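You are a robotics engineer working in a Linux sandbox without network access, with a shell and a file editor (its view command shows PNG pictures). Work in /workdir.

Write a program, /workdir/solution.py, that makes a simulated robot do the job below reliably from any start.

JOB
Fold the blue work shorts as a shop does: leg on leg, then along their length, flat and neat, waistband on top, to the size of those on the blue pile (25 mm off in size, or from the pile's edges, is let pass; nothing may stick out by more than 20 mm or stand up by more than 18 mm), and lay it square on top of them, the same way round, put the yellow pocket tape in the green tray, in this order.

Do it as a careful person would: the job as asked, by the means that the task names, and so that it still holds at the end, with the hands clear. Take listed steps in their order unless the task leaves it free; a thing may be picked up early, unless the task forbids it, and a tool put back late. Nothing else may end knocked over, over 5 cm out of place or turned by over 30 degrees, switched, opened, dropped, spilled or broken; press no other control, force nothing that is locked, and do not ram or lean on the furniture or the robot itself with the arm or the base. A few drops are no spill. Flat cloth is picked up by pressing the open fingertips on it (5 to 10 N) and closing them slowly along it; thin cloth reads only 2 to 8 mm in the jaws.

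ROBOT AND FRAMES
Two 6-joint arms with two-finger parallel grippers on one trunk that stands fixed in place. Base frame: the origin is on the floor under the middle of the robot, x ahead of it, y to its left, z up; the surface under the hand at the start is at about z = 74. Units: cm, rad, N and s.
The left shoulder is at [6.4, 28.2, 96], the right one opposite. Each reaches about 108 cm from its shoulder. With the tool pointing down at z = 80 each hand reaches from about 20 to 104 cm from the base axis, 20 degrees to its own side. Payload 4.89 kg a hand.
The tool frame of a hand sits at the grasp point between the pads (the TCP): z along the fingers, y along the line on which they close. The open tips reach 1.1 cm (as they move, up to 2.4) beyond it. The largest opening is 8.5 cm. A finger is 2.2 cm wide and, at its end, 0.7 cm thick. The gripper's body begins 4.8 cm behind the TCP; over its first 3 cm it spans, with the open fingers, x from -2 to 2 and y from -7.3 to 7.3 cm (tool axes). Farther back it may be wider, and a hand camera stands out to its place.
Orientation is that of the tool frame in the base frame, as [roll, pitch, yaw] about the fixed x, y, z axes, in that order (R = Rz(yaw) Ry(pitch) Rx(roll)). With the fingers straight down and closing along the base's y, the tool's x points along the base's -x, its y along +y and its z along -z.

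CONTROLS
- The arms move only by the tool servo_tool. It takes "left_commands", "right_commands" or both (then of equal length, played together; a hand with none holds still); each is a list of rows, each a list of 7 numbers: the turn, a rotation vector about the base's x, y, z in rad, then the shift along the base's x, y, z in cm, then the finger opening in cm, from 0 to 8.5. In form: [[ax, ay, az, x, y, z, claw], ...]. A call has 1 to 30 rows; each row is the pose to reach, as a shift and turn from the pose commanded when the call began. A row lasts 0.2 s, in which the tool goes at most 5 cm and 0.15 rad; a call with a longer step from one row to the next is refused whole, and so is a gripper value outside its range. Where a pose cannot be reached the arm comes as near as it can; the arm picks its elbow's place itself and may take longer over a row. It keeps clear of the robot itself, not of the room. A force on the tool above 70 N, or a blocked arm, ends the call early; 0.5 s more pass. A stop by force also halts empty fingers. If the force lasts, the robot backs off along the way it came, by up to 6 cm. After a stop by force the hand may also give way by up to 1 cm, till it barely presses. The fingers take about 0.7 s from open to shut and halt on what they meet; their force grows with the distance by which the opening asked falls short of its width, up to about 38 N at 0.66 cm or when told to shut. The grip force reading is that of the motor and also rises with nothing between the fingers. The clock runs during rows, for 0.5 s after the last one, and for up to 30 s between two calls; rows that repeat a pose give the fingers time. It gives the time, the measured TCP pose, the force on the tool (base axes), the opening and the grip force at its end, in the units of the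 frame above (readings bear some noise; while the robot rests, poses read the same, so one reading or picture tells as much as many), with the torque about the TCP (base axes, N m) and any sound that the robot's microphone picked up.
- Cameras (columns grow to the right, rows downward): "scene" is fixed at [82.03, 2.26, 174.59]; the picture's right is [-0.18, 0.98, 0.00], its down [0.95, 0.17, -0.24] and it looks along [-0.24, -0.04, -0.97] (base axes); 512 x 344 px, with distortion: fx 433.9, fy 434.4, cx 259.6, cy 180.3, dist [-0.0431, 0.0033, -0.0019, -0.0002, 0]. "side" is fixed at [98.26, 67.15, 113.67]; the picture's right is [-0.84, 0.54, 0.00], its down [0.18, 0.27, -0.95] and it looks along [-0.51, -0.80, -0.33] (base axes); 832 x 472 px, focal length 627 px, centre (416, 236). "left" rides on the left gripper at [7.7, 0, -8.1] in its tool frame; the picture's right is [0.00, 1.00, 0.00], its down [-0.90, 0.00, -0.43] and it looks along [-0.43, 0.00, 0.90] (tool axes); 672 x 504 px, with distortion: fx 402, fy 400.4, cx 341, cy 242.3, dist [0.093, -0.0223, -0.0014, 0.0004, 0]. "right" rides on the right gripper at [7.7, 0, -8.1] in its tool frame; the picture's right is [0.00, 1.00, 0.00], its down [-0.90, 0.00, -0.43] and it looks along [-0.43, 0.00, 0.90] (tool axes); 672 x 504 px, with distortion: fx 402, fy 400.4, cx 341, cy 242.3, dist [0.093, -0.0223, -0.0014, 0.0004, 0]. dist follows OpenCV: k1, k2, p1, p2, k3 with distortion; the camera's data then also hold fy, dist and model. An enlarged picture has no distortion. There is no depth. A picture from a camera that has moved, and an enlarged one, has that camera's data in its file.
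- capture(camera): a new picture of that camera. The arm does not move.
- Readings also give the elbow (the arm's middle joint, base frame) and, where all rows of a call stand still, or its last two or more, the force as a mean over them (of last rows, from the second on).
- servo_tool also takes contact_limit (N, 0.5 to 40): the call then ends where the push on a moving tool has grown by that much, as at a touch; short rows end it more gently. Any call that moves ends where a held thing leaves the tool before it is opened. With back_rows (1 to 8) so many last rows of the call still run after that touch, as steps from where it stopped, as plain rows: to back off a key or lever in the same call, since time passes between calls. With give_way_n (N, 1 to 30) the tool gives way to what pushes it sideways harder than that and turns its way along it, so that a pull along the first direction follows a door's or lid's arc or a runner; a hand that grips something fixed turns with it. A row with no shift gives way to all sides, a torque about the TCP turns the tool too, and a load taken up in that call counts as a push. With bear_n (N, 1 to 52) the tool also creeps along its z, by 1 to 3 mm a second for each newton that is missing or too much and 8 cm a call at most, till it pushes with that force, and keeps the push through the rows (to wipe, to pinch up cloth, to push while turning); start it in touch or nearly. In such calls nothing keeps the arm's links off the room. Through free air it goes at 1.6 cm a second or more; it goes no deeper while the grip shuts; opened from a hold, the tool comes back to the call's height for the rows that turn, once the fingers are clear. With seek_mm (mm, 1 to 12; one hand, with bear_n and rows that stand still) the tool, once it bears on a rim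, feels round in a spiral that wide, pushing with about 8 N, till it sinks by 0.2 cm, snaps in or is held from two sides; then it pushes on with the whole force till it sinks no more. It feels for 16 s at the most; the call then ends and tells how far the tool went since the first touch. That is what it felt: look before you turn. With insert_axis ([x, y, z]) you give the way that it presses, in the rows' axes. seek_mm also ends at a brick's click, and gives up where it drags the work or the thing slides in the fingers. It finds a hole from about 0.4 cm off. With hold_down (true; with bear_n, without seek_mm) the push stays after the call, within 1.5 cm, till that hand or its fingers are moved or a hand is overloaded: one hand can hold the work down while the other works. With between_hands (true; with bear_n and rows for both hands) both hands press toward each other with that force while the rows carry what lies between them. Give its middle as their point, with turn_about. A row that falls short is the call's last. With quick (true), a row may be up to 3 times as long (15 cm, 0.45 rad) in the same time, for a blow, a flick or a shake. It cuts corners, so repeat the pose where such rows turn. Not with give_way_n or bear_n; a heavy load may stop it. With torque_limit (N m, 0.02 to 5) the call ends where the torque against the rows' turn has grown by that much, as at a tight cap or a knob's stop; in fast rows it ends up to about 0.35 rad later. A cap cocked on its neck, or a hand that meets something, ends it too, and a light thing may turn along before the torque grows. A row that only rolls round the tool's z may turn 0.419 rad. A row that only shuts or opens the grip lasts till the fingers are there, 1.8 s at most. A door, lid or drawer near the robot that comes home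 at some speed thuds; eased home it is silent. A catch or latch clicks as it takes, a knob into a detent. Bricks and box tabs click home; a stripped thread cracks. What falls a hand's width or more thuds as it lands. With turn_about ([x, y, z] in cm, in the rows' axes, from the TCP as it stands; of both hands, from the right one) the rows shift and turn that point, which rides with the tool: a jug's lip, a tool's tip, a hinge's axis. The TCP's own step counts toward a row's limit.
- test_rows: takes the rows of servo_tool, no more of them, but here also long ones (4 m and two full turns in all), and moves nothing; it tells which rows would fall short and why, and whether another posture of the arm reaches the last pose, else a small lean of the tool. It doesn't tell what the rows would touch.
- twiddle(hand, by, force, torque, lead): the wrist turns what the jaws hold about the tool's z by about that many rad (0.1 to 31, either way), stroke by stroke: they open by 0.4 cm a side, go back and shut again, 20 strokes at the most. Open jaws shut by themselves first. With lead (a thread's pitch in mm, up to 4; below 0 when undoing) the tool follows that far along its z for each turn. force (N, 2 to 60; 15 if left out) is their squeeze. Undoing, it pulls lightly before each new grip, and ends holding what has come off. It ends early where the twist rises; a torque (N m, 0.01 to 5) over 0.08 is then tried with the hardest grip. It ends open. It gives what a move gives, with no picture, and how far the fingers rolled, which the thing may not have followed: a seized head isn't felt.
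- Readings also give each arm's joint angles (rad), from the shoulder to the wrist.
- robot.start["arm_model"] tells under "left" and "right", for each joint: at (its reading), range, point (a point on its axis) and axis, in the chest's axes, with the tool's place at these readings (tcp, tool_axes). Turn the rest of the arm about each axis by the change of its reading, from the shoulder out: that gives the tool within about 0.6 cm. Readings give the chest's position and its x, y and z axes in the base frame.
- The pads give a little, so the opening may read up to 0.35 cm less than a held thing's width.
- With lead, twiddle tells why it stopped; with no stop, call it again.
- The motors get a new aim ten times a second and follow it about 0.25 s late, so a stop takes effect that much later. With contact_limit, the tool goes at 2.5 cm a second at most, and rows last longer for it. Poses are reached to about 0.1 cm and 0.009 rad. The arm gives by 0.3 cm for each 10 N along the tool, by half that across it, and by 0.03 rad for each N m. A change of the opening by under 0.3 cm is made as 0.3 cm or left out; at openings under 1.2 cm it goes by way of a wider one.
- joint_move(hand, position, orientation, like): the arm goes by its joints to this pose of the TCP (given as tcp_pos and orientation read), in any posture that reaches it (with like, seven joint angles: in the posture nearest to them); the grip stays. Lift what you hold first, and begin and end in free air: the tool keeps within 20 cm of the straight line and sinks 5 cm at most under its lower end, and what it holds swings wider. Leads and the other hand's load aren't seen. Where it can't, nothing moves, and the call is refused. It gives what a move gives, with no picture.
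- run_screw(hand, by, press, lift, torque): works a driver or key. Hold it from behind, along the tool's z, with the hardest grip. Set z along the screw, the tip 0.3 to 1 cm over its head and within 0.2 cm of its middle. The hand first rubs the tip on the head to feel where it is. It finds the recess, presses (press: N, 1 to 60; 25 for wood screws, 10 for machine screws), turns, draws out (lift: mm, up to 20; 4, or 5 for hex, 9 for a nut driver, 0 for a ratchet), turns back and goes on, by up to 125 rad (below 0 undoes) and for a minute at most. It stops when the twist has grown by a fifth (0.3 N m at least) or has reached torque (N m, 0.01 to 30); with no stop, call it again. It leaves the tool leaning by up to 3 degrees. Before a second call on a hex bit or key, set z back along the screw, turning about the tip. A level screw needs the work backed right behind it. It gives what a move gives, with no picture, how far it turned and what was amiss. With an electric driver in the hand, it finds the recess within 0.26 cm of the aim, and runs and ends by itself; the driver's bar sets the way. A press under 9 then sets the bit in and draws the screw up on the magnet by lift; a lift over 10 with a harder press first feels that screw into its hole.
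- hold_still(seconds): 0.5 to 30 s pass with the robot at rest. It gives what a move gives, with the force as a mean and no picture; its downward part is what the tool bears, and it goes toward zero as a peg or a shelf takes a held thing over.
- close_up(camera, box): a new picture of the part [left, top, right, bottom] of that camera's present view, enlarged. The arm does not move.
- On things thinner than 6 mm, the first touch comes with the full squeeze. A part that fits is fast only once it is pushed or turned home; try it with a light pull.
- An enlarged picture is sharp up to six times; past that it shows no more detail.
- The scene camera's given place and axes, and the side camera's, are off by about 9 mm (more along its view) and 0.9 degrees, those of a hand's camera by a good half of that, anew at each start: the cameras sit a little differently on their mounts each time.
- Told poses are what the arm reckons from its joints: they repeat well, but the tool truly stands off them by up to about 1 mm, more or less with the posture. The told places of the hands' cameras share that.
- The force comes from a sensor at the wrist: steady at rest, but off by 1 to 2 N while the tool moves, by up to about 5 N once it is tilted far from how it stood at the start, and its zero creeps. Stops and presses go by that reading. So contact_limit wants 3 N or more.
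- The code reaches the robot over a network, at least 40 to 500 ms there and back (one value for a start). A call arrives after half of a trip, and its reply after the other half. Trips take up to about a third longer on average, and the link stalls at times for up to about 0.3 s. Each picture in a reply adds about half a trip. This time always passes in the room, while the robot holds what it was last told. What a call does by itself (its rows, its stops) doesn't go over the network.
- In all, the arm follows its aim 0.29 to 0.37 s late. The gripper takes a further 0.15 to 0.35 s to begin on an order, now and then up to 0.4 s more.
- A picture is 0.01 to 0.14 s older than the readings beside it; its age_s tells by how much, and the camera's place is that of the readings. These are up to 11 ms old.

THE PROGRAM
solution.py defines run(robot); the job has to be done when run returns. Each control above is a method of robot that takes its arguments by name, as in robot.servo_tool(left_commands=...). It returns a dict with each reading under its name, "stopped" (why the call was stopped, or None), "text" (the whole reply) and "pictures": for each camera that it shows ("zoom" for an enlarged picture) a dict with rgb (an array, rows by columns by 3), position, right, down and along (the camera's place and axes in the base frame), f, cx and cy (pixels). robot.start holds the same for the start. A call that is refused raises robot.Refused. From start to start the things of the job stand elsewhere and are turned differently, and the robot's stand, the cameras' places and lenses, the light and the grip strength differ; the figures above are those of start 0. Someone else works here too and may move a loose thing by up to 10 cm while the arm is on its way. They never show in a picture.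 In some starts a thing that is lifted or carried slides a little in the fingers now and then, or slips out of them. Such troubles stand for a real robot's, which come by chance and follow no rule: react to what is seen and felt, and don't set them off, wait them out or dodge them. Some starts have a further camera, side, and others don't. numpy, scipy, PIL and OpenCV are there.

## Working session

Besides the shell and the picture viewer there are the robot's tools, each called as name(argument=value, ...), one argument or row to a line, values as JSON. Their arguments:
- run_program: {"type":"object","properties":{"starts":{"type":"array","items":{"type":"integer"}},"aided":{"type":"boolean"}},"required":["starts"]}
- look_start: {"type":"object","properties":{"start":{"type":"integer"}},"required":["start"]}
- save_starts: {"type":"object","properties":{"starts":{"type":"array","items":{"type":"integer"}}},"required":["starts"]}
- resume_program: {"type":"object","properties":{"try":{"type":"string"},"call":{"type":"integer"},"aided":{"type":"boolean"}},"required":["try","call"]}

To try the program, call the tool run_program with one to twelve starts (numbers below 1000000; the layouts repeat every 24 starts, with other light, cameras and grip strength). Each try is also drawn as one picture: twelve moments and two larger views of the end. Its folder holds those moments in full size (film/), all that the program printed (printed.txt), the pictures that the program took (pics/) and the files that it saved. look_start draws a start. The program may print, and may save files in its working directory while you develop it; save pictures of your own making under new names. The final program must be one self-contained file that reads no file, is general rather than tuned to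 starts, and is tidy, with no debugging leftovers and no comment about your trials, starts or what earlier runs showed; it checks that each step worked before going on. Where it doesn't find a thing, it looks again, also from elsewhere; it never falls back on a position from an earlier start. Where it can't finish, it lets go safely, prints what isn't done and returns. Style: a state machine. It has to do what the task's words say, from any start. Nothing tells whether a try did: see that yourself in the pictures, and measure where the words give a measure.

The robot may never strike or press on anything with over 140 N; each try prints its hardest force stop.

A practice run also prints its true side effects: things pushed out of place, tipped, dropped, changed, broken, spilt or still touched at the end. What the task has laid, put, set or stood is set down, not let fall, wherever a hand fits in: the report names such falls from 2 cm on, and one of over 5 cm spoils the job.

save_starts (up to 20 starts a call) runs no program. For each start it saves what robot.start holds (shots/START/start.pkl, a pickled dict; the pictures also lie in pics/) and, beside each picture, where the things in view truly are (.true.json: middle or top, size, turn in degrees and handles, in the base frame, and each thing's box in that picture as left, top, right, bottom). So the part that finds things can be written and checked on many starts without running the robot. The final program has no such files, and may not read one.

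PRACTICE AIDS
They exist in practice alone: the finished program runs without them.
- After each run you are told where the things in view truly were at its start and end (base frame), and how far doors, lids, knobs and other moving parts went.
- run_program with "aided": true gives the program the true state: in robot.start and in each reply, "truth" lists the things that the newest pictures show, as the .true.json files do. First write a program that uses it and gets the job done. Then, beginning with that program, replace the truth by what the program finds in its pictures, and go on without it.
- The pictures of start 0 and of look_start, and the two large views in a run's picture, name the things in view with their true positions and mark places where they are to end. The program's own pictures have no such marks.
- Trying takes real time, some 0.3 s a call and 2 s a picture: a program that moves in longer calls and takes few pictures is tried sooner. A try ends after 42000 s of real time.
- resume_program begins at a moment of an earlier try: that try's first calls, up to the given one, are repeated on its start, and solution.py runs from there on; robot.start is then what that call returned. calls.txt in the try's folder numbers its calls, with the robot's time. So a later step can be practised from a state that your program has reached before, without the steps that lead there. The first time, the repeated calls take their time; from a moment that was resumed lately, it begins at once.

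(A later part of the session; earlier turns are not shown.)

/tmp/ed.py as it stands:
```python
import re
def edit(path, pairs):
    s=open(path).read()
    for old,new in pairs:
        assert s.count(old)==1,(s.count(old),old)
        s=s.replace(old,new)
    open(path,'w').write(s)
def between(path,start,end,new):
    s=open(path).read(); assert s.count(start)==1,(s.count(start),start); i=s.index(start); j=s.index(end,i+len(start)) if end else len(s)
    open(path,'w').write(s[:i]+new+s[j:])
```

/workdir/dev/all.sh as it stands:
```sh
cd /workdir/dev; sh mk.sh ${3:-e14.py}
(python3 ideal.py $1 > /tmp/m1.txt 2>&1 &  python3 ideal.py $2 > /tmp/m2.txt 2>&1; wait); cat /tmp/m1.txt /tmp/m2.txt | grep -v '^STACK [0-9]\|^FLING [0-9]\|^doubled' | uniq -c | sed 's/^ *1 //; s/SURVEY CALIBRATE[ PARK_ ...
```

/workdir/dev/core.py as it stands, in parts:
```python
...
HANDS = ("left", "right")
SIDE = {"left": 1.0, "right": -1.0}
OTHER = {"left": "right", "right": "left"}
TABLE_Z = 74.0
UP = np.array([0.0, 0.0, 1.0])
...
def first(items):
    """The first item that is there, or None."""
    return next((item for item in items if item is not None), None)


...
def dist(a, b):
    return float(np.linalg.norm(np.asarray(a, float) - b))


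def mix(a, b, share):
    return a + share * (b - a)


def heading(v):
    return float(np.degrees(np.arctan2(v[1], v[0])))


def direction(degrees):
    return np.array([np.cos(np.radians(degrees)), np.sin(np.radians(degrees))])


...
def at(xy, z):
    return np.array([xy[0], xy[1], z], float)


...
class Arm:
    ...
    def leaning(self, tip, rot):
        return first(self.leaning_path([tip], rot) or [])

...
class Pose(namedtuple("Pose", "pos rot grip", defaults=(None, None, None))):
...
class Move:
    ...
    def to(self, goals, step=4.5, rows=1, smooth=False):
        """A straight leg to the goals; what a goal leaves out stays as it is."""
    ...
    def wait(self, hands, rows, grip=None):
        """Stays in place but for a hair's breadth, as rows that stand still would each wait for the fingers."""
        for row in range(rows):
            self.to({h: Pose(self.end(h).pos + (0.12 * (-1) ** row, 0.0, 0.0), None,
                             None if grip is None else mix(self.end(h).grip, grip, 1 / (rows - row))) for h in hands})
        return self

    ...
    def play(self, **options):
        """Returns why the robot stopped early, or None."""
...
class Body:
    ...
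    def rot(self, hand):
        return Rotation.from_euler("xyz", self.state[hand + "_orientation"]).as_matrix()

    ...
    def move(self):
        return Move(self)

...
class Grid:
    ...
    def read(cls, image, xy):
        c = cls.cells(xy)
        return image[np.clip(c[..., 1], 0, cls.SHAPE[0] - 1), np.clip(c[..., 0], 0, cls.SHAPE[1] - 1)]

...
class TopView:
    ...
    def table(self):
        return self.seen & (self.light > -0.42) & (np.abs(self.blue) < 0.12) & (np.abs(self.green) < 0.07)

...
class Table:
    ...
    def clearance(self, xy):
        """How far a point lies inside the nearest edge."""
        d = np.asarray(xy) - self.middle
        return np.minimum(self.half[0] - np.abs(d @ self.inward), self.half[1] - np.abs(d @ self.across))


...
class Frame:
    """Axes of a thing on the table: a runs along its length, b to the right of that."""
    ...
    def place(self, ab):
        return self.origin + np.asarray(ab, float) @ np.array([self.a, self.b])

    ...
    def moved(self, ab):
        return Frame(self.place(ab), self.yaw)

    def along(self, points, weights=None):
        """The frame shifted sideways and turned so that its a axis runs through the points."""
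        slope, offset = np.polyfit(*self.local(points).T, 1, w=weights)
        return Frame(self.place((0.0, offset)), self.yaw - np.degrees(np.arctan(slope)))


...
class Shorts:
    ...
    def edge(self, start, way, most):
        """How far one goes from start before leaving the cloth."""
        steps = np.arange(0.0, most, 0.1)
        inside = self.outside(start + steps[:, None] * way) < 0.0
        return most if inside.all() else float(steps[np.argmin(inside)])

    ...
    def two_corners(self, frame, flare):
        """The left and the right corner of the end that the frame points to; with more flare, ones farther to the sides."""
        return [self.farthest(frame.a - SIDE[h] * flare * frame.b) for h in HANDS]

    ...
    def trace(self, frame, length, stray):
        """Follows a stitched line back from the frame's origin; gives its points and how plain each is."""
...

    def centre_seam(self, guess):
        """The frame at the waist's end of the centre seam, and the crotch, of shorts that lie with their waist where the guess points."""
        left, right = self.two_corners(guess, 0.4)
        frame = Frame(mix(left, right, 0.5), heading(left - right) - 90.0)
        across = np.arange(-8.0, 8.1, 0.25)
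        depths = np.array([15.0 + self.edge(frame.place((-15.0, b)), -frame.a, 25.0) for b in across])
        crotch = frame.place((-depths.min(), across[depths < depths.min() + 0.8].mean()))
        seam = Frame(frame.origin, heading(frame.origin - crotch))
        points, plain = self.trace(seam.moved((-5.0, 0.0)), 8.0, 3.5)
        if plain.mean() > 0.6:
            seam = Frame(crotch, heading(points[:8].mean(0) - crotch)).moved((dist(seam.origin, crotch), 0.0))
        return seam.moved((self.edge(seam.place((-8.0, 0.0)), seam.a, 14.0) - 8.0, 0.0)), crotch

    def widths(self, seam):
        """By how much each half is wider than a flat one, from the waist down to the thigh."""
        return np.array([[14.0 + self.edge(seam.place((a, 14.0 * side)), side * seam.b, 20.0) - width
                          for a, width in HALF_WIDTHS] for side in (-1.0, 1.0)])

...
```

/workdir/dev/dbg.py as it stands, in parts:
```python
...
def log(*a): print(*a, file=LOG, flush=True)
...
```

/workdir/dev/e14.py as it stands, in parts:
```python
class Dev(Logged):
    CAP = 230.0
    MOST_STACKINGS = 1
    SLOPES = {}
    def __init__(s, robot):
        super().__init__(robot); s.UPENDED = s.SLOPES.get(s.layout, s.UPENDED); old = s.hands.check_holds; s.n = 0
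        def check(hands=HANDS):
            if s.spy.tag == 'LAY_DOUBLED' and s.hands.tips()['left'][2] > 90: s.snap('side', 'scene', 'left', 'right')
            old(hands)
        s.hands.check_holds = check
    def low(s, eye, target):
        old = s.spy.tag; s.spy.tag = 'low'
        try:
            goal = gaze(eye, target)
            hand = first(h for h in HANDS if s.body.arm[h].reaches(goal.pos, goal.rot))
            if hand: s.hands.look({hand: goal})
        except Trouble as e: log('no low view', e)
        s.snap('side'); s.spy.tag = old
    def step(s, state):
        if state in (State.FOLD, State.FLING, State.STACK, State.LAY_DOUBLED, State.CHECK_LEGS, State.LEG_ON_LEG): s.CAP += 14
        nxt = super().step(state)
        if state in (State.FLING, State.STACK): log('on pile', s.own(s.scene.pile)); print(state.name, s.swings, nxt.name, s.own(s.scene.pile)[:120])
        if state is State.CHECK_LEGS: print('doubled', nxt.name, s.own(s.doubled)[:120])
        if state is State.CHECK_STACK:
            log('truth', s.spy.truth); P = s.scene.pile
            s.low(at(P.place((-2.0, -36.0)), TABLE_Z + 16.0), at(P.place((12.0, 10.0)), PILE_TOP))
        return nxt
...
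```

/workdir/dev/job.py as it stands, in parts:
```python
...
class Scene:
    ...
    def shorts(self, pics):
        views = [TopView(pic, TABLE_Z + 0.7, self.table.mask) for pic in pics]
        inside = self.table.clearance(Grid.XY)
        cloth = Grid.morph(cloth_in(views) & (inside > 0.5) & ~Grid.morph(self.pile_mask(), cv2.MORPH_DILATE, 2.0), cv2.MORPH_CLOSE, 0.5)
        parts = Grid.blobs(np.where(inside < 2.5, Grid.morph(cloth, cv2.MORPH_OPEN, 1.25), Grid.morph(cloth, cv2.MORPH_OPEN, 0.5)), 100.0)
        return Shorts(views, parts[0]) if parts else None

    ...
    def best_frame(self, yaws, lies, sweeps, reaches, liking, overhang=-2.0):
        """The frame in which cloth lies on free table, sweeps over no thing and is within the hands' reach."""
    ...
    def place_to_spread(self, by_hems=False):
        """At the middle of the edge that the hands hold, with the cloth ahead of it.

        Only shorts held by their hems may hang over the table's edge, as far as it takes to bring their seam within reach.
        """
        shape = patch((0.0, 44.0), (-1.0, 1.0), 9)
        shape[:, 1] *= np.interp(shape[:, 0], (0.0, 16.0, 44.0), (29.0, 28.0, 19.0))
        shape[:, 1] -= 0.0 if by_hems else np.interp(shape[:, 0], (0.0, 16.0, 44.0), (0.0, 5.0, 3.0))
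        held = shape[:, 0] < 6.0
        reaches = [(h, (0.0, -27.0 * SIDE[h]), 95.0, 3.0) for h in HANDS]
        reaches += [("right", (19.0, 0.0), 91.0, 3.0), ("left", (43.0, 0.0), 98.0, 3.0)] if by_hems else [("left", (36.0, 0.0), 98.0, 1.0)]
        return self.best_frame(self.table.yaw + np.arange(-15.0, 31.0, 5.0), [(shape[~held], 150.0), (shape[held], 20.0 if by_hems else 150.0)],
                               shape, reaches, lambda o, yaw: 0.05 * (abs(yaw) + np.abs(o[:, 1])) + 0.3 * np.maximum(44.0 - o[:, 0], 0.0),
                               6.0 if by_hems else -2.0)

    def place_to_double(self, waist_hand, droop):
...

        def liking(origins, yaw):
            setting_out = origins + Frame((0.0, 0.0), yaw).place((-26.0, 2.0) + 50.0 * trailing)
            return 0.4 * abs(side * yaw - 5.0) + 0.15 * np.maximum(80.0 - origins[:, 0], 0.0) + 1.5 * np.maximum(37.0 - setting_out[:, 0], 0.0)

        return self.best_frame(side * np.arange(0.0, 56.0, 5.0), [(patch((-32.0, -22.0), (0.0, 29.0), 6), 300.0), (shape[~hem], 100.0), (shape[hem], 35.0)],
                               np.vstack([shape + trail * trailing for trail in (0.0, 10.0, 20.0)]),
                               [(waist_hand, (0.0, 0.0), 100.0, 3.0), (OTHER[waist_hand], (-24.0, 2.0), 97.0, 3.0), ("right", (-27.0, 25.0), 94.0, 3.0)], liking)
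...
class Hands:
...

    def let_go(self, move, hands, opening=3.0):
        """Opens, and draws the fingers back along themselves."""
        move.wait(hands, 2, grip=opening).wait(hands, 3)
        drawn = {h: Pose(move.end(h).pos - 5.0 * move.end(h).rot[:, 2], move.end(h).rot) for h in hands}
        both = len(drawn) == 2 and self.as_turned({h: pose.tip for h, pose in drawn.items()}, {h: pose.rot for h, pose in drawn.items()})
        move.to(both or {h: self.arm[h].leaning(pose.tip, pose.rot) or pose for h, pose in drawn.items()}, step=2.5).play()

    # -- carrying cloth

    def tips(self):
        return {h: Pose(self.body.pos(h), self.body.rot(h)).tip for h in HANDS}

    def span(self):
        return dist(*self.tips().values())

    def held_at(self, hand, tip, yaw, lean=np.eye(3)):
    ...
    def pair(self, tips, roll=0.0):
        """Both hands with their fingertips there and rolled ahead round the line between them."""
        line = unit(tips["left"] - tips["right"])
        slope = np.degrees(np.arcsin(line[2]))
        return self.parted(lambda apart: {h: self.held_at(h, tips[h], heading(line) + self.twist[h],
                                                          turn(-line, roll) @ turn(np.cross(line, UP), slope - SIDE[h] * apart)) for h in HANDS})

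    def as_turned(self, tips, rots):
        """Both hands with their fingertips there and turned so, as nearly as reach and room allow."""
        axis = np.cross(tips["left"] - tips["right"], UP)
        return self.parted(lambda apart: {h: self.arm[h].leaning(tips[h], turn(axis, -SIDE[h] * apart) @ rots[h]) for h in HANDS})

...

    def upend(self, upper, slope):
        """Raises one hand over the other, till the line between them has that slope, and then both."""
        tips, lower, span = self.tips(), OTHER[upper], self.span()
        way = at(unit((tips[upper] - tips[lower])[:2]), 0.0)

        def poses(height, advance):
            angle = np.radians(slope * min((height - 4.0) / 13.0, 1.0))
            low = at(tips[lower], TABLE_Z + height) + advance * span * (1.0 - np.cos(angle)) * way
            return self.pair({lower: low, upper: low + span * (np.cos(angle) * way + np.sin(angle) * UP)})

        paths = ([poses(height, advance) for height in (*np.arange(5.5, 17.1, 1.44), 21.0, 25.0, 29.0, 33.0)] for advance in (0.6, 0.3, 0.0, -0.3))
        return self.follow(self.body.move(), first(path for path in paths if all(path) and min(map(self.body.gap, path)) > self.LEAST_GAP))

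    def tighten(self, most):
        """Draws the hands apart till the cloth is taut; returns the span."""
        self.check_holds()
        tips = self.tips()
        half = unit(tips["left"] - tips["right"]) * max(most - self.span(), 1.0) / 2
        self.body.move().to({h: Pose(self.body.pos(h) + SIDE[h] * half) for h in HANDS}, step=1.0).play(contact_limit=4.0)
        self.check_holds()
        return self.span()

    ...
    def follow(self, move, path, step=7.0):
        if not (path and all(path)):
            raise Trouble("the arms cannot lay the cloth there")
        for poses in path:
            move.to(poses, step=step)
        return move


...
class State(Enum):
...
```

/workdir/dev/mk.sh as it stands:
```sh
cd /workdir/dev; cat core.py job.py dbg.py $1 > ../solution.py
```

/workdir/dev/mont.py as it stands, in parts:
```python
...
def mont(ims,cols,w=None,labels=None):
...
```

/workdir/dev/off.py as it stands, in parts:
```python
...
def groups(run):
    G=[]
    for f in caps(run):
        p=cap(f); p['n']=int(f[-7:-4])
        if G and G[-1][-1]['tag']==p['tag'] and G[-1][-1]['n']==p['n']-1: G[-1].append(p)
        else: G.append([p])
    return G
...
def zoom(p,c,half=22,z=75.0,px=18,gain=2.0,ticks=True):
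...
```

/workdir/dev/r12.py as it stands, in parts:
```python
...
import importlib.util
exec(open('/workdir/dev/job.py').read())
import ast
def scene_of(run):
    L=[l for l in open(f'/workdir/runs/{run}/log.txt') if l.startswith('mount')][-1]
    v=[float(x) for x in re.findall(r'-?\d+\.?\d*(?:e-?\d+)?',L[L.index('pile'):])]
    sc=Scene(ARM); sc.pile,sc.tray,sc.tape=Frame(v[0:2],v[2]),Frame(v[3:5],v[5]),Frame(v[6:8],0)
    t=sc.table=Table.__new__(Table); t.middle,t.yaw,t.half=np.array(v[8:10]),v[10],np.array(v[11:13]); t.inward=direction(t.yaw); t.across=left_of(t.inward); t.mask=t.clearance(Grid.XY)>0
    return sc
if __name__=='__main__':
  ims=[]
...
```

```bash
cd /workdir/dev; cat > /tmp/p2.py <<'E'
exec(open('/tmp/ed.py').read())
C,J='/workdir/dev/core.py','/workdir/dev/job.py'
between(J,"    def upend(self, upper, slope):","    def tighten(self, most):",'''    def upend(self, upper, slope):
        """Raises one hand over the other, till the line between them has that slope and points away from the robot, and then both."""
        tips, lower, span = self.tips(), OTHER[upper], self.span()
        start = heading(tips[upper] - tips[lower])

        def poses(height, advance, end):
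            share = min((height - 4.0) / 16.0, 1.0)
            angle, way = np.radians(slope * share), at(direction(mix(start, end, share)), 0.0)
            low = at(tips[lower], TABLE_Z + height) + advance * span * (1.0 - np.cos(angle)) * way
            return self.pair({lower: low, upper: low + span * (np.cos(angle) * way + np.sin(angle) * UP)})

        paths = ([poses(height, advance, end) for height in (*np.linspace(6.0, 20.0, 9), 24.5, 29.0, 33.0)]
                 for end, advance in product(SIDE[upper] * np.array([5.0, 25.0, 45.0]), (0.6, 0.3, 0.0, -0.3)))
        return self.follow(self.body.move(), first(path for path in paths if all(path) and min(map(self.body.gap, path)) > self.LEAST_GAP))

''')
edit(J,[("            return 0.4 * abs(side * yaw - 5.0) + 0.15 * np.maximum(80.0 - origins[:, 0], 0.0) + 1.5 * np.maximum(37.0 - setting_out[:, 0], 0.0)\n",
"            cramped = np.maximum(80.0 - origins[:, 0], 0.0) + 4.0 * np.maximum(origins[:, 1] - 0.45 * origins[:, 0], 0.0)\n            return 0.4 * abs(side * yaw - 5.0) + 0.15 * cramped + 1.5 * np.maximum(37.0 - setting_out[:, 0], 0.0)\n")])
E
python3 /tmp/p2.py; sed -i 's/f=sc.place_to_spread(63.); poly.*/f=sc.place_to_spread(True); poly(im,f.place([(0,-29),(0,29),(17,27),(44,19),(44,-19),(17,-27)]),(255,255,255),w=2)/; s/    o=sc.place_to_open_out(); poly.*/    o=sc.place_to_spread(); poly(im,o.place([(0,-25),(14,-34),(39,-8),(39,3),(0,26)]),(255,80,80),w=2)/' maps.py; sh all.sh 6,7,2 8,23,0; python3 maps.py 6,7,8,2,23,9
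```

```text
.. REGRIP SPREAD INSPECT OK t 193
## layout 6 reach 20.0 | spread [37. 12.] 0 over -15 | spread [37. 12.] 0 over -15 | run41 | tilt [0, 10] | double [79. 40.] 10 hem [12.2 16.4] | tilt [0, 0] | lanes 8 8
.. REGRIP SPREAD INSPECT OK t 202
## layout 7 reach 20.0 | WARN CALIBRATE ['call 10 row 2 left unreachable [ 85.  21. 106.]', 'call 10 row 3 left unreachable [ 86.  22. 103.]'] | spread [69. 20.] -45 over -3 | spread [63. 24.] -45 over 4 | run50 | tilt [0, 20] | double [103.  -6.] -55 hem [-1.7 -5.9] | tilt [0, 0] | lanes 0 0 | WARN STOW_TAPE ['call 95 row 1 gap -3.9', 'call 95 row 2 gap -3.9']
.. REGRIP SPREAD INSPECT OK t 204
## layout 2 reach 20.0 | spread [65. 18.] -0 over -3 | spread [57. 18.] 5 over 5 | run50 | tilt [15, 20] | double [97. 34.] 5 hem [-10.8  -8.6] | WARN LAY_DOUBLED ['call 72 row 7 right body low 74.8', 'call 72 row 8 right body low 74.4'] | tilt [0, 0] | lanes 0 0
.. REGRIP SPREAD INSPECT OK t 191
## layout 8 reach 20.0 | WARN CALIBRATE ['call 10 row 2 left unreachable [ 87.  33. 106.]', 'call 10 row 3 left unreachable [ 88.  34. 103.]'] | spread [69. 20.] -45 over -3 | spread [65. 26.] -55 over 4 | WARN SPREAD ['call 47 row 2 left unreachable [ 92.  34. 123.]', 'call 47 row 3 left unreachable [ 93.  35. 123.]'] | run50 | tilt [0, 0] | double [103.  -6.] -55 hem [-1.7 -5.9] | tilt [0, 0] | lanes 11 11 | WARN STOW_TAPE ['call 92 row 1 gap -3.9', 'call 92 row 2 gap -3.9']
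.. REGRIP SPREAD INSPECT OK t 209
## layout 23 reach 19.0 | spread [61.  6.] 0 over -4 | spread [61.  6.] 20 over -4 | run50 | tilt [20, 20] | double [103.  26.] 10 hem [1.2 5.4] | WARN LAY_DOUBLED ['call 75 row 8 right body low 74.9'] | tilt [0, 0] | lanes 11 11
.. REGRIP SPREAD INSPECT OK t 204
## layout 0 reach 20.0 | spread [55.  8.] -0 over -3 | spread [53. 12.] -0 over -1 | run50 | tilt [10, 20] | double [99. 28.] 5 hem [1.3 3.5] | WARN LAY_DOUBLED ['call 72 row 8 right body low 74.5'] | tilt [0, 0] | lanes 0 11
6 tape [ 36.5 -49. ] spread [37. 12.] 0 open [37. 12.] 0 left [79. 40.] 10 right [81. 24.] -5
7 tape [ 32.5 -25.5] spread [63. 26.] -50 open [69. 20.] -45 left [101.  32.] 25 right [105.  -6.] -55
8 tape [ 32.5 -25.5] spread [65. 26.] -55 open [69. 20.] -45 left [101.  32.] 25 right [105.  -6.] -55
2 tape [ 68.  -44.5] spread [57. 18.] 5 open [65. 18.] -0 left [97. 34.] 5 right [105.   6.] -55
23 tape [ 63.  -59.5] spread [61.  6.] 20 open [59.  2.] 0 left [105.  22.] 5 right [103. -12.] -55
9 tape [ 63. -54.] spread [57. 12.] 5 open [59. 10.] 0 left [105.  24.] 0 right [101.  -2.] -55
```

View /tmp/a.png

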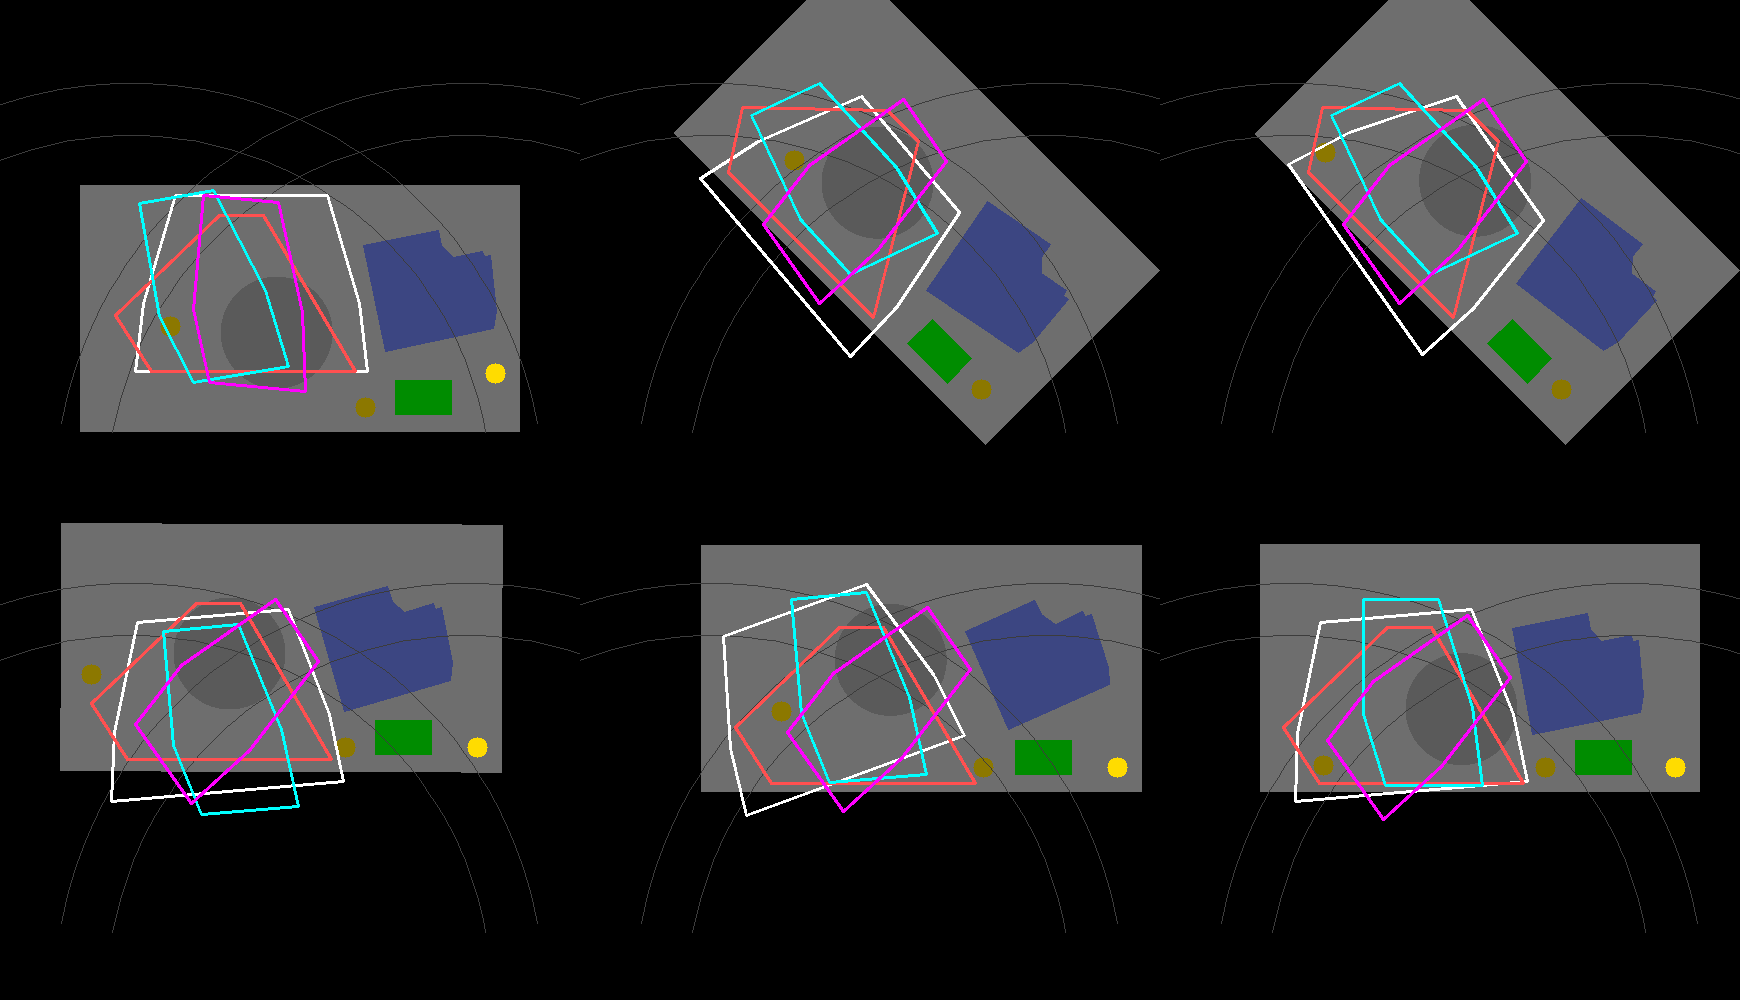

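```bash
cd /workdir/dev; grep -A14 "== LAY_DOUBLED" /tmp/mock/0/log.txt | grep -v "own \[" | cut -c1-200; grep -n "body low" -B8 -A3 mock.py | cut -c1-220
```

```text
== LAY_DOUBLED
  #61 rows 15 wall 6 t 128.2  L [ 85.8  12.8 130.7] F[0 0 0] o0.48 R [ 80.8  12.4 107.3] F[0 0 0] o0.48
  #62 capture side LAY_DOUBLED
  #63 capture scene LAY_DOUBLED
  #64 capture left LAY_DOUBLED
  #65 capture right LAY_DOUBLED
  #66 rows 19 wall 6 t 134.5  L [ 61.8 -28.3 130.4] F[0 0 0] o0.48 R [ 45.1 -18.4 116.3] F[0 0 0] o0.48
  #67 capture side LAY_DOUBLED
  #68 capture scene LAY_DOUBLED
  #69 capture left LAY_DOUBLED
  #70 capture right LAY_DOUBLED
  #71 rows 23 wall 7 t 141.6  L [95.8 27.4 77.2] F[0 0 0] o0.48 R [70.8 24.5 77.3] F[0 0 0] o0.48
76-            old={h:s.P[h]+1.8*s.R[h][:,2] for h in C.HANDS}; dt=0.2
77-            for h,r in rows.items():
78-                p=base[h][0]+r[i,3:6]; R=Rotation.from_rotvec(r[i,:3]).as_matrix()@base[h][1]
79-                if contact_limit: dt=max(dt,C.dist(p,s.P[h])/2.5)
80-                if not s.arm[h].reaches(p,R,0.0): s.warn.append(f'call {s.calls} row {i} {h} unreachable {p.round(0)}')
81-                ax=s.arm[h].wrist(p,R)[2]
82-                if ax@R[:,0]>0.98: s.warn.append(f'call {s.calls} row {i} {h} joint6')
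83-                low=min((p+R@q)[2] for q in ([0,7.3,-4.8],[0,-7.3,-4.8],[10,0,-8.1]))
84:                if low<75: s.warn.append(f'call {s.calls} row {i} {h} body low {low:.1f}')
85-                was=s.G[h]; s.P[h],s.R[h],s.G[h]=p,R,r[i,6]; tip=p+1.8*R[:,2]
86-                if h in s.held and s.G[h]>(5.2 if s.held[h]=='tape' else 1.5):
87-                    if s.held[h]=='tape': s.tape[2]=75.4
```

```bash
cd /workdir/dev; cat > /tmp/p3.py <<'E'
exec(open('/tmp/ed.py').read())
C,J='/workdir/dev/core.py','/workdir/dev/job.py'
between(J,"    def let_go(self, move, hands, opening=3.0):","    # -- carrying cloth",'''    def let_go(self, move, hands, opening=3.0):
        """Opens, and draws the fingers back along themselves."""
        move.wait(hands, 2, grip=opening).wait(hands, 3)
        move.to({h: Pose(move.end(h).pos - 2.5 * move.end(h).rot[:, 2]) for h in hands}, step=2.5)
        drawn = {h: Pose(move.end(h).pos + 2.0 * (UP - move.end(h).rot[:, 2]), move.end(h).rot) for h in hands}
        both = len(drawn) == 2 and self.as_turned({h: pose.tip for h, pose in drawn.items()}, {h: pose.rot for h, pose in drawn.items()})
        move.to(both or {h: self.arm[h].leaning(pose.tip, pose.rot) or pose for h, pose in drawn.items()}).play()

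''')
edit(J,[('''        reaches += [("right", (19.0, 0.0), 91.0, 3.0), ("left", (43.0, 0.0), 98.0, 3.0)] if by_hems else [("left", (36.0, 0.0), 98.0, 1.0)]
''','''        far_hand = "left" if self.table.yaw > -20.0 else "right"
        reaches += [(OTHER[far_hand], (19.0, 0.0), 92.0, 3.0), (far_hand, (43.0, 0.0), 99.0, 3.0)] if by_hems else []
'''),("(shape[held], 20.0 if by_hems else 150.0)]","(shape[held], 150.0)]")])
edit(J,[("[(shape[~held], 150.0), (shape[held], 150.0)]","[(shape[~held], 150.0), (shape[held], 150.0 if not by_hems else 16.0)]"),
("shape, reaches, lambda o, yaw: 0.05 * (abs(yaw) + np.abs(o[:, 1])) + 0.3 * np.maximum(44.0 - o[:, 0], 0.0),\n                               6.0 if by_hems else -2.0)","shape, reaches, liking, 6.0 if by_hems else -2.0)"),
("        return self.best_frame(self.table.yaw + np.arange(-15.0, 31.0, 5.0),","""
        def liking(origins, yaw):
            hanging = np.maximum(2.0 - self.table.clearance(origins), 0.0)
            return 0.2 * abs(yaw - self.table.yaw) + 0.05 * np.abs(origins[:, 1]) + 0.3 * np.maximum(44.0 - origins[:, 0], 0.0) + 0.6 * hanging

        return self.best_frame(self.table.yaw + np.arange(-15.0, 31.0, 5.0),"""),
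("150.0 if not by_hems else 16.0","16.0 if by_hems else 150.0")])
edit('/workdir/dev/e14.py',[("    SLOPES = {}\n","    SLOPES = {3: 55.0, 16: 55.0}\n"),
("        if state in (State.FLING, State.STACK): log(","        if state is State.INSPECT and nxt is State.REGRIP and s.visits[State.SPREAD] >= 3 and s.by_hems and s.shorts.widths(s.seam[0]).min() > -6 and abs(dist(s.seam[0].origin, s.seam[1]) - 28.4) < 2.5: nxt = State.LEG_ON_LEG; log('forced')\n        if state in (State.FLING, State.STACK): log(")])
E
python3 /tmp/p3.py; sh all.sh 0,9,3,2 21,7,16,23
python3 - <<'E'
from r12 import *
for r in ('015_start48','015_start73','015_start61','015_start59','015_start50','014_start49','014_start30'):
    sc=scene_of(r)
    for g in [g for g in groups(r) if g[0]['tag']=='INSPECT'][1:4]:
        sh=sc.shorts([p for p in g if p['camera'] in HANDS])
        if not sh: continue
        seam,c=sh.centre_seam(Frame((0,0),0.)); print(r,g[0]['n'],seam.origin,'%.0f'%seam.yaw,c,'%.1f'%dist(seam.origin,c),sh.widths(seam).ravel())
E
```

```text
.. REGRIP SPREAD INSPECT OK t 204
## layout 0 reach 20.0 | spread [55.  8.] -0 over -3 | spread [53. 12.] -0 over -1 | run50 | tilt [10, 20] | double [99. 28.] 5 hem [1.3 3.5] | tilt [0, 0] | lanes 0 11
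time cap
Not done: fold the shorts and lay them on the pile
Not done: put the tape in the tray
.. REGRIP SPREAD INSPECT LEG_ON_LEG REGRIP SPREAD INSPECT LEG_ON_LEG REGRIP SPREAD INSPECT LEG_ON_LEG REGRIP SPREAD INSPECT LEG_ON_LEG REGRIP LIFT_HEAP TAKE_TAIL SPREAD INSPECT LEG_ON_LEG REGRIP SPREAD INSPECT LEG_ON_LEG REGRIP SPREAD INSPECT LEG_ON_LEG REGRIP SPREAD INSPECT LEG_ON_LEG REGRIP SPREAD INSPECT LEG_ON_LEG REGRIP LIFT_HEAP TAKE_TAIL SPREAD INSPECT t 367
## layout 9 reach None | spread [59. 10.] 0 over -2 | spread [59. 16.] 0 over -2 | spread [59. 16.] 0 over -2 | spread [59. 16.] 0 over -2 | spread [59. 16.] 0 over -2 | spread [59. 10.] 0 over -2 | spread [59. 16.] 0 over -2 | spread [59. 16.] 0 over -2 | spread [59. 16.] 0 over -2 | spread [59. 16.] 0 over -2 | spread [59. 10.] 0 over -2
.. REGRIP SPREAD INSPECT OK t 205
## layout 3 reach 17.0 | spread [49.  8.] 0 over -2 | spread [49. 12.] 0 over -2 | run50 | tilt [0, 10] | double [95. 28.] 5 hem [2.2 4.3] | tilt [0, 0] | lanes 11 11
time cap
Not done: fold the shorts and lay them on the pile
Not done: put the tape in the tray
.. REGRIP SPREAD INSPECT LEG_ON_LEG REGRIP SPREAD INSPECT LEG_ON_LEG REGRIP SPREAD INSPECT LEG_ON_LEG REGRIP SPREAD INSPECT LEG_ON_LEG REGRIP LIFT_HEAP TAKE_TAIL SPREAD INSPECT LEG_ON_LEG REGRIP SPREAD INSPECT LEG_ON_LEG REGRIP SPREAD INSPECT LEG_ON_LEG REGRIP SPREAD INSPECT LEG_ON_LEG REGRIP SPREAD INSPECT LEG_ON_LEG REGRIP LIFT_HEAP TAKE_TAIL SPREAD INSPECT t 365
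## layout 2 reach None | spread [65. 18.] -0 over -3 | spread [59. 20.] -0 over 3 | spread [59. 20.] -0 over 3 | spread [59. 20.] -0 over 3 | spread [59. 20.] -0 over 3 | spread [65. 18.] -0 over -3 | spread [59. 20.] -0 over 3 | spread [59. 20.] -0 over 3 | spread [59. 20.] -0 over 3 | spread [59. 20.] -0 over 3 | spread [65. 18.] -0 over -3
.. REGRIP SPREAD INSPECT OK t 196
## layout 21 reach 18.0 | spread [45. 10.] 0 over -13 | spread [45. 12.] 0 over -13 | run50 | tilt [5, 0] | double [89. 30.] 5 hem [11.2 13.3] | tilt [0, 0] | lanes 4 4
time cap
Not done: fold the shorts and lay them on the pile
Not done: put the tape in the tray
.. REGRIP SPREAD INSPECT LEG_ON_LEG REGRIP SPREAD INSPECT LEG_ON_LEG REGRIP SPREAD INSPECT LEG_ON_LEG REGRIP SPREAD INSPECT LEG_ON_LEG REGRIP LIFT_HEAP TAKE_TAIL SPREAD INSPECT LEG_ON_LEG REGRIP SPREAD INSPECT LEG_ON_LEG REGRIP SPREAD INSPECT LEG_ON_LEG REGRIP SPREAD INSPECT t 332
## layout 7 reach None | WARN CALIBRATE ['call 10 row 2 left unreachable [ 85.  21. 106.]', 'call 10 row 3 left unreachable [ 86.  22. 103.]'] | WARN TAKE_TAIL ['call 33 row 2 gap -3.9'] | spread [71. 18.] -45 over -5 | spread [71. 20.] -50 over -4 | spread [71. 20.] -50 over -4 | spread [71. 20.] -50 over -4 | spread [71. 20.] -50 over -4 | spread [71. 18.] -45 over -5 | spread [71. 20.] -50 over -4 | spread [71. 20.] -50 over -4 | spread [71. 20.] -50 over -4
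.. REGRIP SPREAD INSPECT OK t 205
## layout 16 reach 20.0 | spread [55.  2.] 0 over -3 | spread [53.  6.] 0 over -1 | run50 | tilt [15, 20] | double [99. 22.] 5 hem [1.4 3.5] | tilt [0, 0] | lanes 11 11
time cap
Not done: fold the shorts and lay them on the pile
Not done: put the tape in the tray
.. REGRIP SPREAD INSPECT LEG_ON_LEG REGRIP SPREAD INSPECT LEG_ON_LEG REGRIP SPREAD INSPECT LEG_ON_LEG REGRIP SPREAD INSPECT LEG_ON_LEG REGRIP LIFT_HEAP TAKE_TAIL SPREAD INSPECT LEG_ON_LEG REGRIP SPREAD INSPECT LEG_ON_LEG REGRIP SPREAD INSPECT LEG_ON_LEG REGRIP SPREAD INSPECT LEG_ON_LEG REGRIP SPREAD INSPECT LEG_ON_LEG REGRIP LIFT_HEAP TAKE_TAIL SPREAD INSPECT t 370
## layout 23 reach None | spread [61.  2.] 0 over -4 | spread [59. 14.] 0 over -2 | spread [59. 14.] 0 over -2 | spread [59. 14.] 0 over -2 | spread [59. 14.] 0 over -2 | spread [61.  2.] 0 over -4 | spread [59. 14.] 0 over -2 | spread [59. 14.] 0 over -2 | spread [59. 14.] 0 over -2 | spread [59. 14.] 0 over -2 | spread [61.  2.] 0 over -4
015_start48 46 [90.  16.2] -7 [59.7 19.8] 30.5 [-5.  -2.6  3.6 -1.2 -5.  -4.2  0.4  4.4]
015_start48 66 [91.9 16.9] 2 [63.  15.6] 28.9 [-3.6 -0.7  1.   3.5 -1.6  0.5  1.1  2.2]
015_start48 77 [95.9  8.9] -1 [67.3  9.3] 28.6 [-1.   0.   0.2  0.8 -2.4 -2.8 -4.8 -5.7]
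015_start73 53 [90.4  6.6] -8 [59.5 10.9] 31.3 [-5.  -2.6  3.2  0.7 -5.  -5.2  0.2  0.5]
015_start73 63 [89.9 11.5] 10 [59.3  6.1] 31.0 [-5.  -1.3  0.9  3.5 -5.  -0.9  0.   0.5]
015_start73 74 [96.2  8.2] 1 [68.1  7.6] 28.1 [ 0.  -0.1 -0.8  0.2 -2.7 -1.1 -0.6  0.6]
015_start61 45 [85.4 10.3] -4 [56.  12.4] 29.4 [-3.2  0.2  7.2 -0.1 -5.  -4.3 -2.9 -3.2]
015_start61 55 [84.2  5.7] -3 [55.1  7.3] 29.2 [ 0.4  3.   3.7  6.  -5.  -1.8 -0.1 -2.8]
015_start61 66 [96.7  9.6] -1 [67.6 10.3] 29.1 [-1.5 -0.3  0.  -0.9 -1.4 -0.5 -0.2  1.1]
015_start59 39 [81.2 10.9] -3 [50.9 12.4] 30.3 [-5.  -3.6 -0.5 -3.  -5.  -3.3 -0.8  2.7]
015_start59 49 [80.4 11.4] 4 [51.3  9.2] 29.1 [ -4.   -0.6  -0.5 -14.   -3.3  -0.4   0.3   1.8]
015_start59 60 [82.1  9. ] 14 [54.3  2.3] 28.6 [-3.6 -0.9 -0.7 -0.3 -4.4 -1.9 -4.4 -6.8]
015_start50 46 [98.2 28.7] 7 [65.9 24.7] 32.5 [ -5.    7.6   2.2 -14.   -5.   -3.   -3.6  -5.4]
015_start50 56 [101.4  28.2] -3 [67.5 30. ] 33.9 [-5.  -8.8 -5.7  0.6 -5.   3.4  7.1  5.4]
015_start50 67 [98.7 21.8] -1 [69.6 22.5] 29.1 [-1.2 -3.  -4.1 -4.3 -0.7  0.   0.2  1.2]
014_start49 34 [86.8  1.4] 56 [ 76.4 -13.9] 18.5 [  2.3   1.1  -2.  -14.   -5.   -8.8 -12.  -14. ]
014_start49 51 [87.2 20.5] 10 [61.6 16.2] 26.0 [ -5.   -2.6   0.3 -14.    1.6   4.6   4.7 -14. ]
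014_start49 62 [84.9  7.5] 2 [56.3  6.4] 28.6 [ 10.8   3.4  -3.2 -14.    8.3   1.7  -5.9 -14. ]
014_start30 39 [77.9 14.7] -7 [49. 18.] 29.1 [ -5.   -3.1   4.7  -0.8  -5.   -5.2   1.7 -14. ]
014_start30 50 [76.7 12.5] -5 [45.3 15.1] 31.5 [ -5.   -5.5   8.    1.6  -5.   -8.8  -5.9 -14. ]
014_start30 61 [80.2 23.1] 6 [40.2 19. ] 40.2 [-3.6 -2.9 -3.8 -4.5 -3.  -2.  -3.3 -6.4]
```

```bash
cd /workdir/dev; grep "^area" /tmp/mock/9/log.txt | sed -n 3p | cut -c1-250;  grep "^area" /tmp/mock/7/log.txt | sed -n 3p | cut -c1-250; cat > /tmp/p4.py <<'E'
exec(open('/tmp/ed.py').read())
C,J='/workdir/dev/core.py','/workdir/dev/job.py'
between(C,'    def centre_seam(self, guess):','    def widths(self, seam):','''    def centre_seam(self, guess):
        """The frame at the waist's end of the centre seam, and the crotch, of shorts that lie with their waist where the guess points."""
        for _ in range(2):
            left, right = self.two_corners(guess, 0.5)
            guess = Frame(mix(left, right, 0.5), heading(left - right) - 90.0)
        across = np.arange(-8.0, 8.1, 0.25)
        depths = np.array([15.0 + self.edge(guess.place((-15.0, b)), -guess.a, 25.0) for b in across])
        seam = Frame(guess.origin, heading(guess.origin - guess.place((-depths.min(), across[depths < depths.min() + 0.8].mean()))))
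        points, plain = self.trace(seam.moved((-5.5, 0.0)), 20.0, 4.0)
        if plain.mean() > 0.6:
            seam = seam.along(points, plain + 0.01)
        top, crotch = (seam.place((start + way * self.edge(seam.place((start, 0.0)), way * seam.a, 20.0), 0.0)) for start, way in ((-8.0, 1.0), (-18.0, -1.0)))
        return Frame(top, seam.yaw), crotch

''')
E
python3 /tmp/p4.py; cat > s8.py <<'E'
"""seam finder on tents"""
from r12 import *
def tents(runs,sl=slice(2,4)):
    ims=[]
    for r in runs:
        sc=scene_of(r)
        for g in [g for g in groups(r) if g[0]['tag']=='INSPECT'][sl]:
            ps=[p for p in g if p['camera'] in HANDS]; sh=sc.shorts(ps)
            if not sh: continue
            seam,c=sh.centre_seam(Frame((0,0),sc.table.yaw)); print(r,g[0]['n'],seam.origin,'%.0f'%seam.yaw,c,'%.1f'%dist(seam.origin,c),sh.widths(seam).ravel())
            m=sh.middle; k=7; im=zoom(ps,m,(27,35),74.7,k,2.5); px=lambda p:(int((m[1]+35-p[1])*k),int((m[0]+27-p[0])*k))
            for q in (seam.origin,c): cv2.circle(im,px(q),5,(255,0,255),1)
            for q in seam.place([(-1.7,0),(3.2-dist(seam.origin,c),0)]): cv2.drawMarker(im,px(q),(255,0,255),1,7)
            cv2.putText(im,'%s #%d'%(r[4:],g[0]['n']),(30,im.shape[0]-8),0,0.5,(0,255,255),1); ims.append(im)
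    return ims
if __name__=='__main__':
    cv2.imwrite('/tmp/a.png',mont(tents(sys.argv[1].split(','),eval(sys.argv[2]) if len(sys.argv)>2 else slice(2,4)),4,490))
E
python3 s8.py 015_start48,015_start73,015_start61,015_start59,015_start50,014_start31
```

```text
area 1754.0625 seam (array([102.7,  16.3]), 0.7533789105348013, array([74.4, 16. ]), 28.306852246433664, [[-0.4, -1.3, -0.7, -0.2], [0.2, -0.7, -0.5, -0.4]]) lay (array([59., 16.]), 0.0, [array([59. , 43.2]), array([ 59. , -11.2])], 13.18232727050781
area 1721.6875 seam (array([ 99.4, -13.8]), -49.63362825892296, array([80.9,  8. ]), 28.599999999999998, [[-0.1, -1.0, -0.7, 0.0], [0.0, -1.1, -0.8, -0.4]]) lay (array([71., 20.]), -50.0, [array([91.9, 37.5]), array([50.1,  2.5])], 13.411913871765137
015_start48 66 [91.9 16.4] 1 [63.1 15.8] 28.9 [-3.3 -0.8  0.5  2.9 -2.   0.5  1.2  2.5]
015_start48 77 [96.  9.] -0 [67.4  9.1] 28.6 [-1.1  0.1  0.3  1.3 -2.3 -2.8 -5.  -5.9]
015_start73 63 [89.9 10.7] 4 [58.9  8.8] 31.1 [-5.  -4.  -2.4  3.3 -0.2  1.1  2.6  4.2]
015_start73 74 [96.1  8.4] 3 [68.1  7.1] 28.1 [-0.1  0.3 -0.2  1.  -2.8 -1.3 -1.2 -0.1]
015_start61 55 [83.9  4.8] -10 [55.6  9.9] 28.8 [  0.    0.9   1.3   2.3  -0.2  -0.4   3.  -14. ]
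015_start61 66 [96.7  9.6] -2 [67.6 10.5] 29.1 [-1.5 -0.3 -0.1 -1.1 -1.4 -0.4 -0.1  1.2]
015_start59 49 [80.7  9.6] 4 [50.8  7.4] 29.9 [ -2.4   1.2   1.2 -14.   -5.   -2.3  -1.5   0. ]
015_start59 60 [82.1  5.5] 7 [54.4  2. ] 28.0 [-1.4  0.3 -0.1 -0.8 -2.5 -3.4 -5.2 -7. ]
015_start50 56 [92.9 11.5] -27 [67.3 24.8] 28.8 [  0.4   0.9   1.4   1.6  -0.3   0.5  -3.2 -14. ]
015_start50 67 [98.7 21.8] -1 [69.5 22.1] 29.2 [-1.1 -2.8 -3.9 -4.  -0.8 -0.2  0.   0.8]
014_start31 48 [89.3  0.1] -68 [79.1 25.2] 27.1 [ -1.7  -2.6  -2.3  -5.   -3.5   6.1  -1.2 -14. ]
014_start31 59 [85.5 -0.2] -59 [72.  22.4] 26.3 [  0.1  -1.2  -1.6 -14.   -0.2   1.7  -7.2 -14. ]
```

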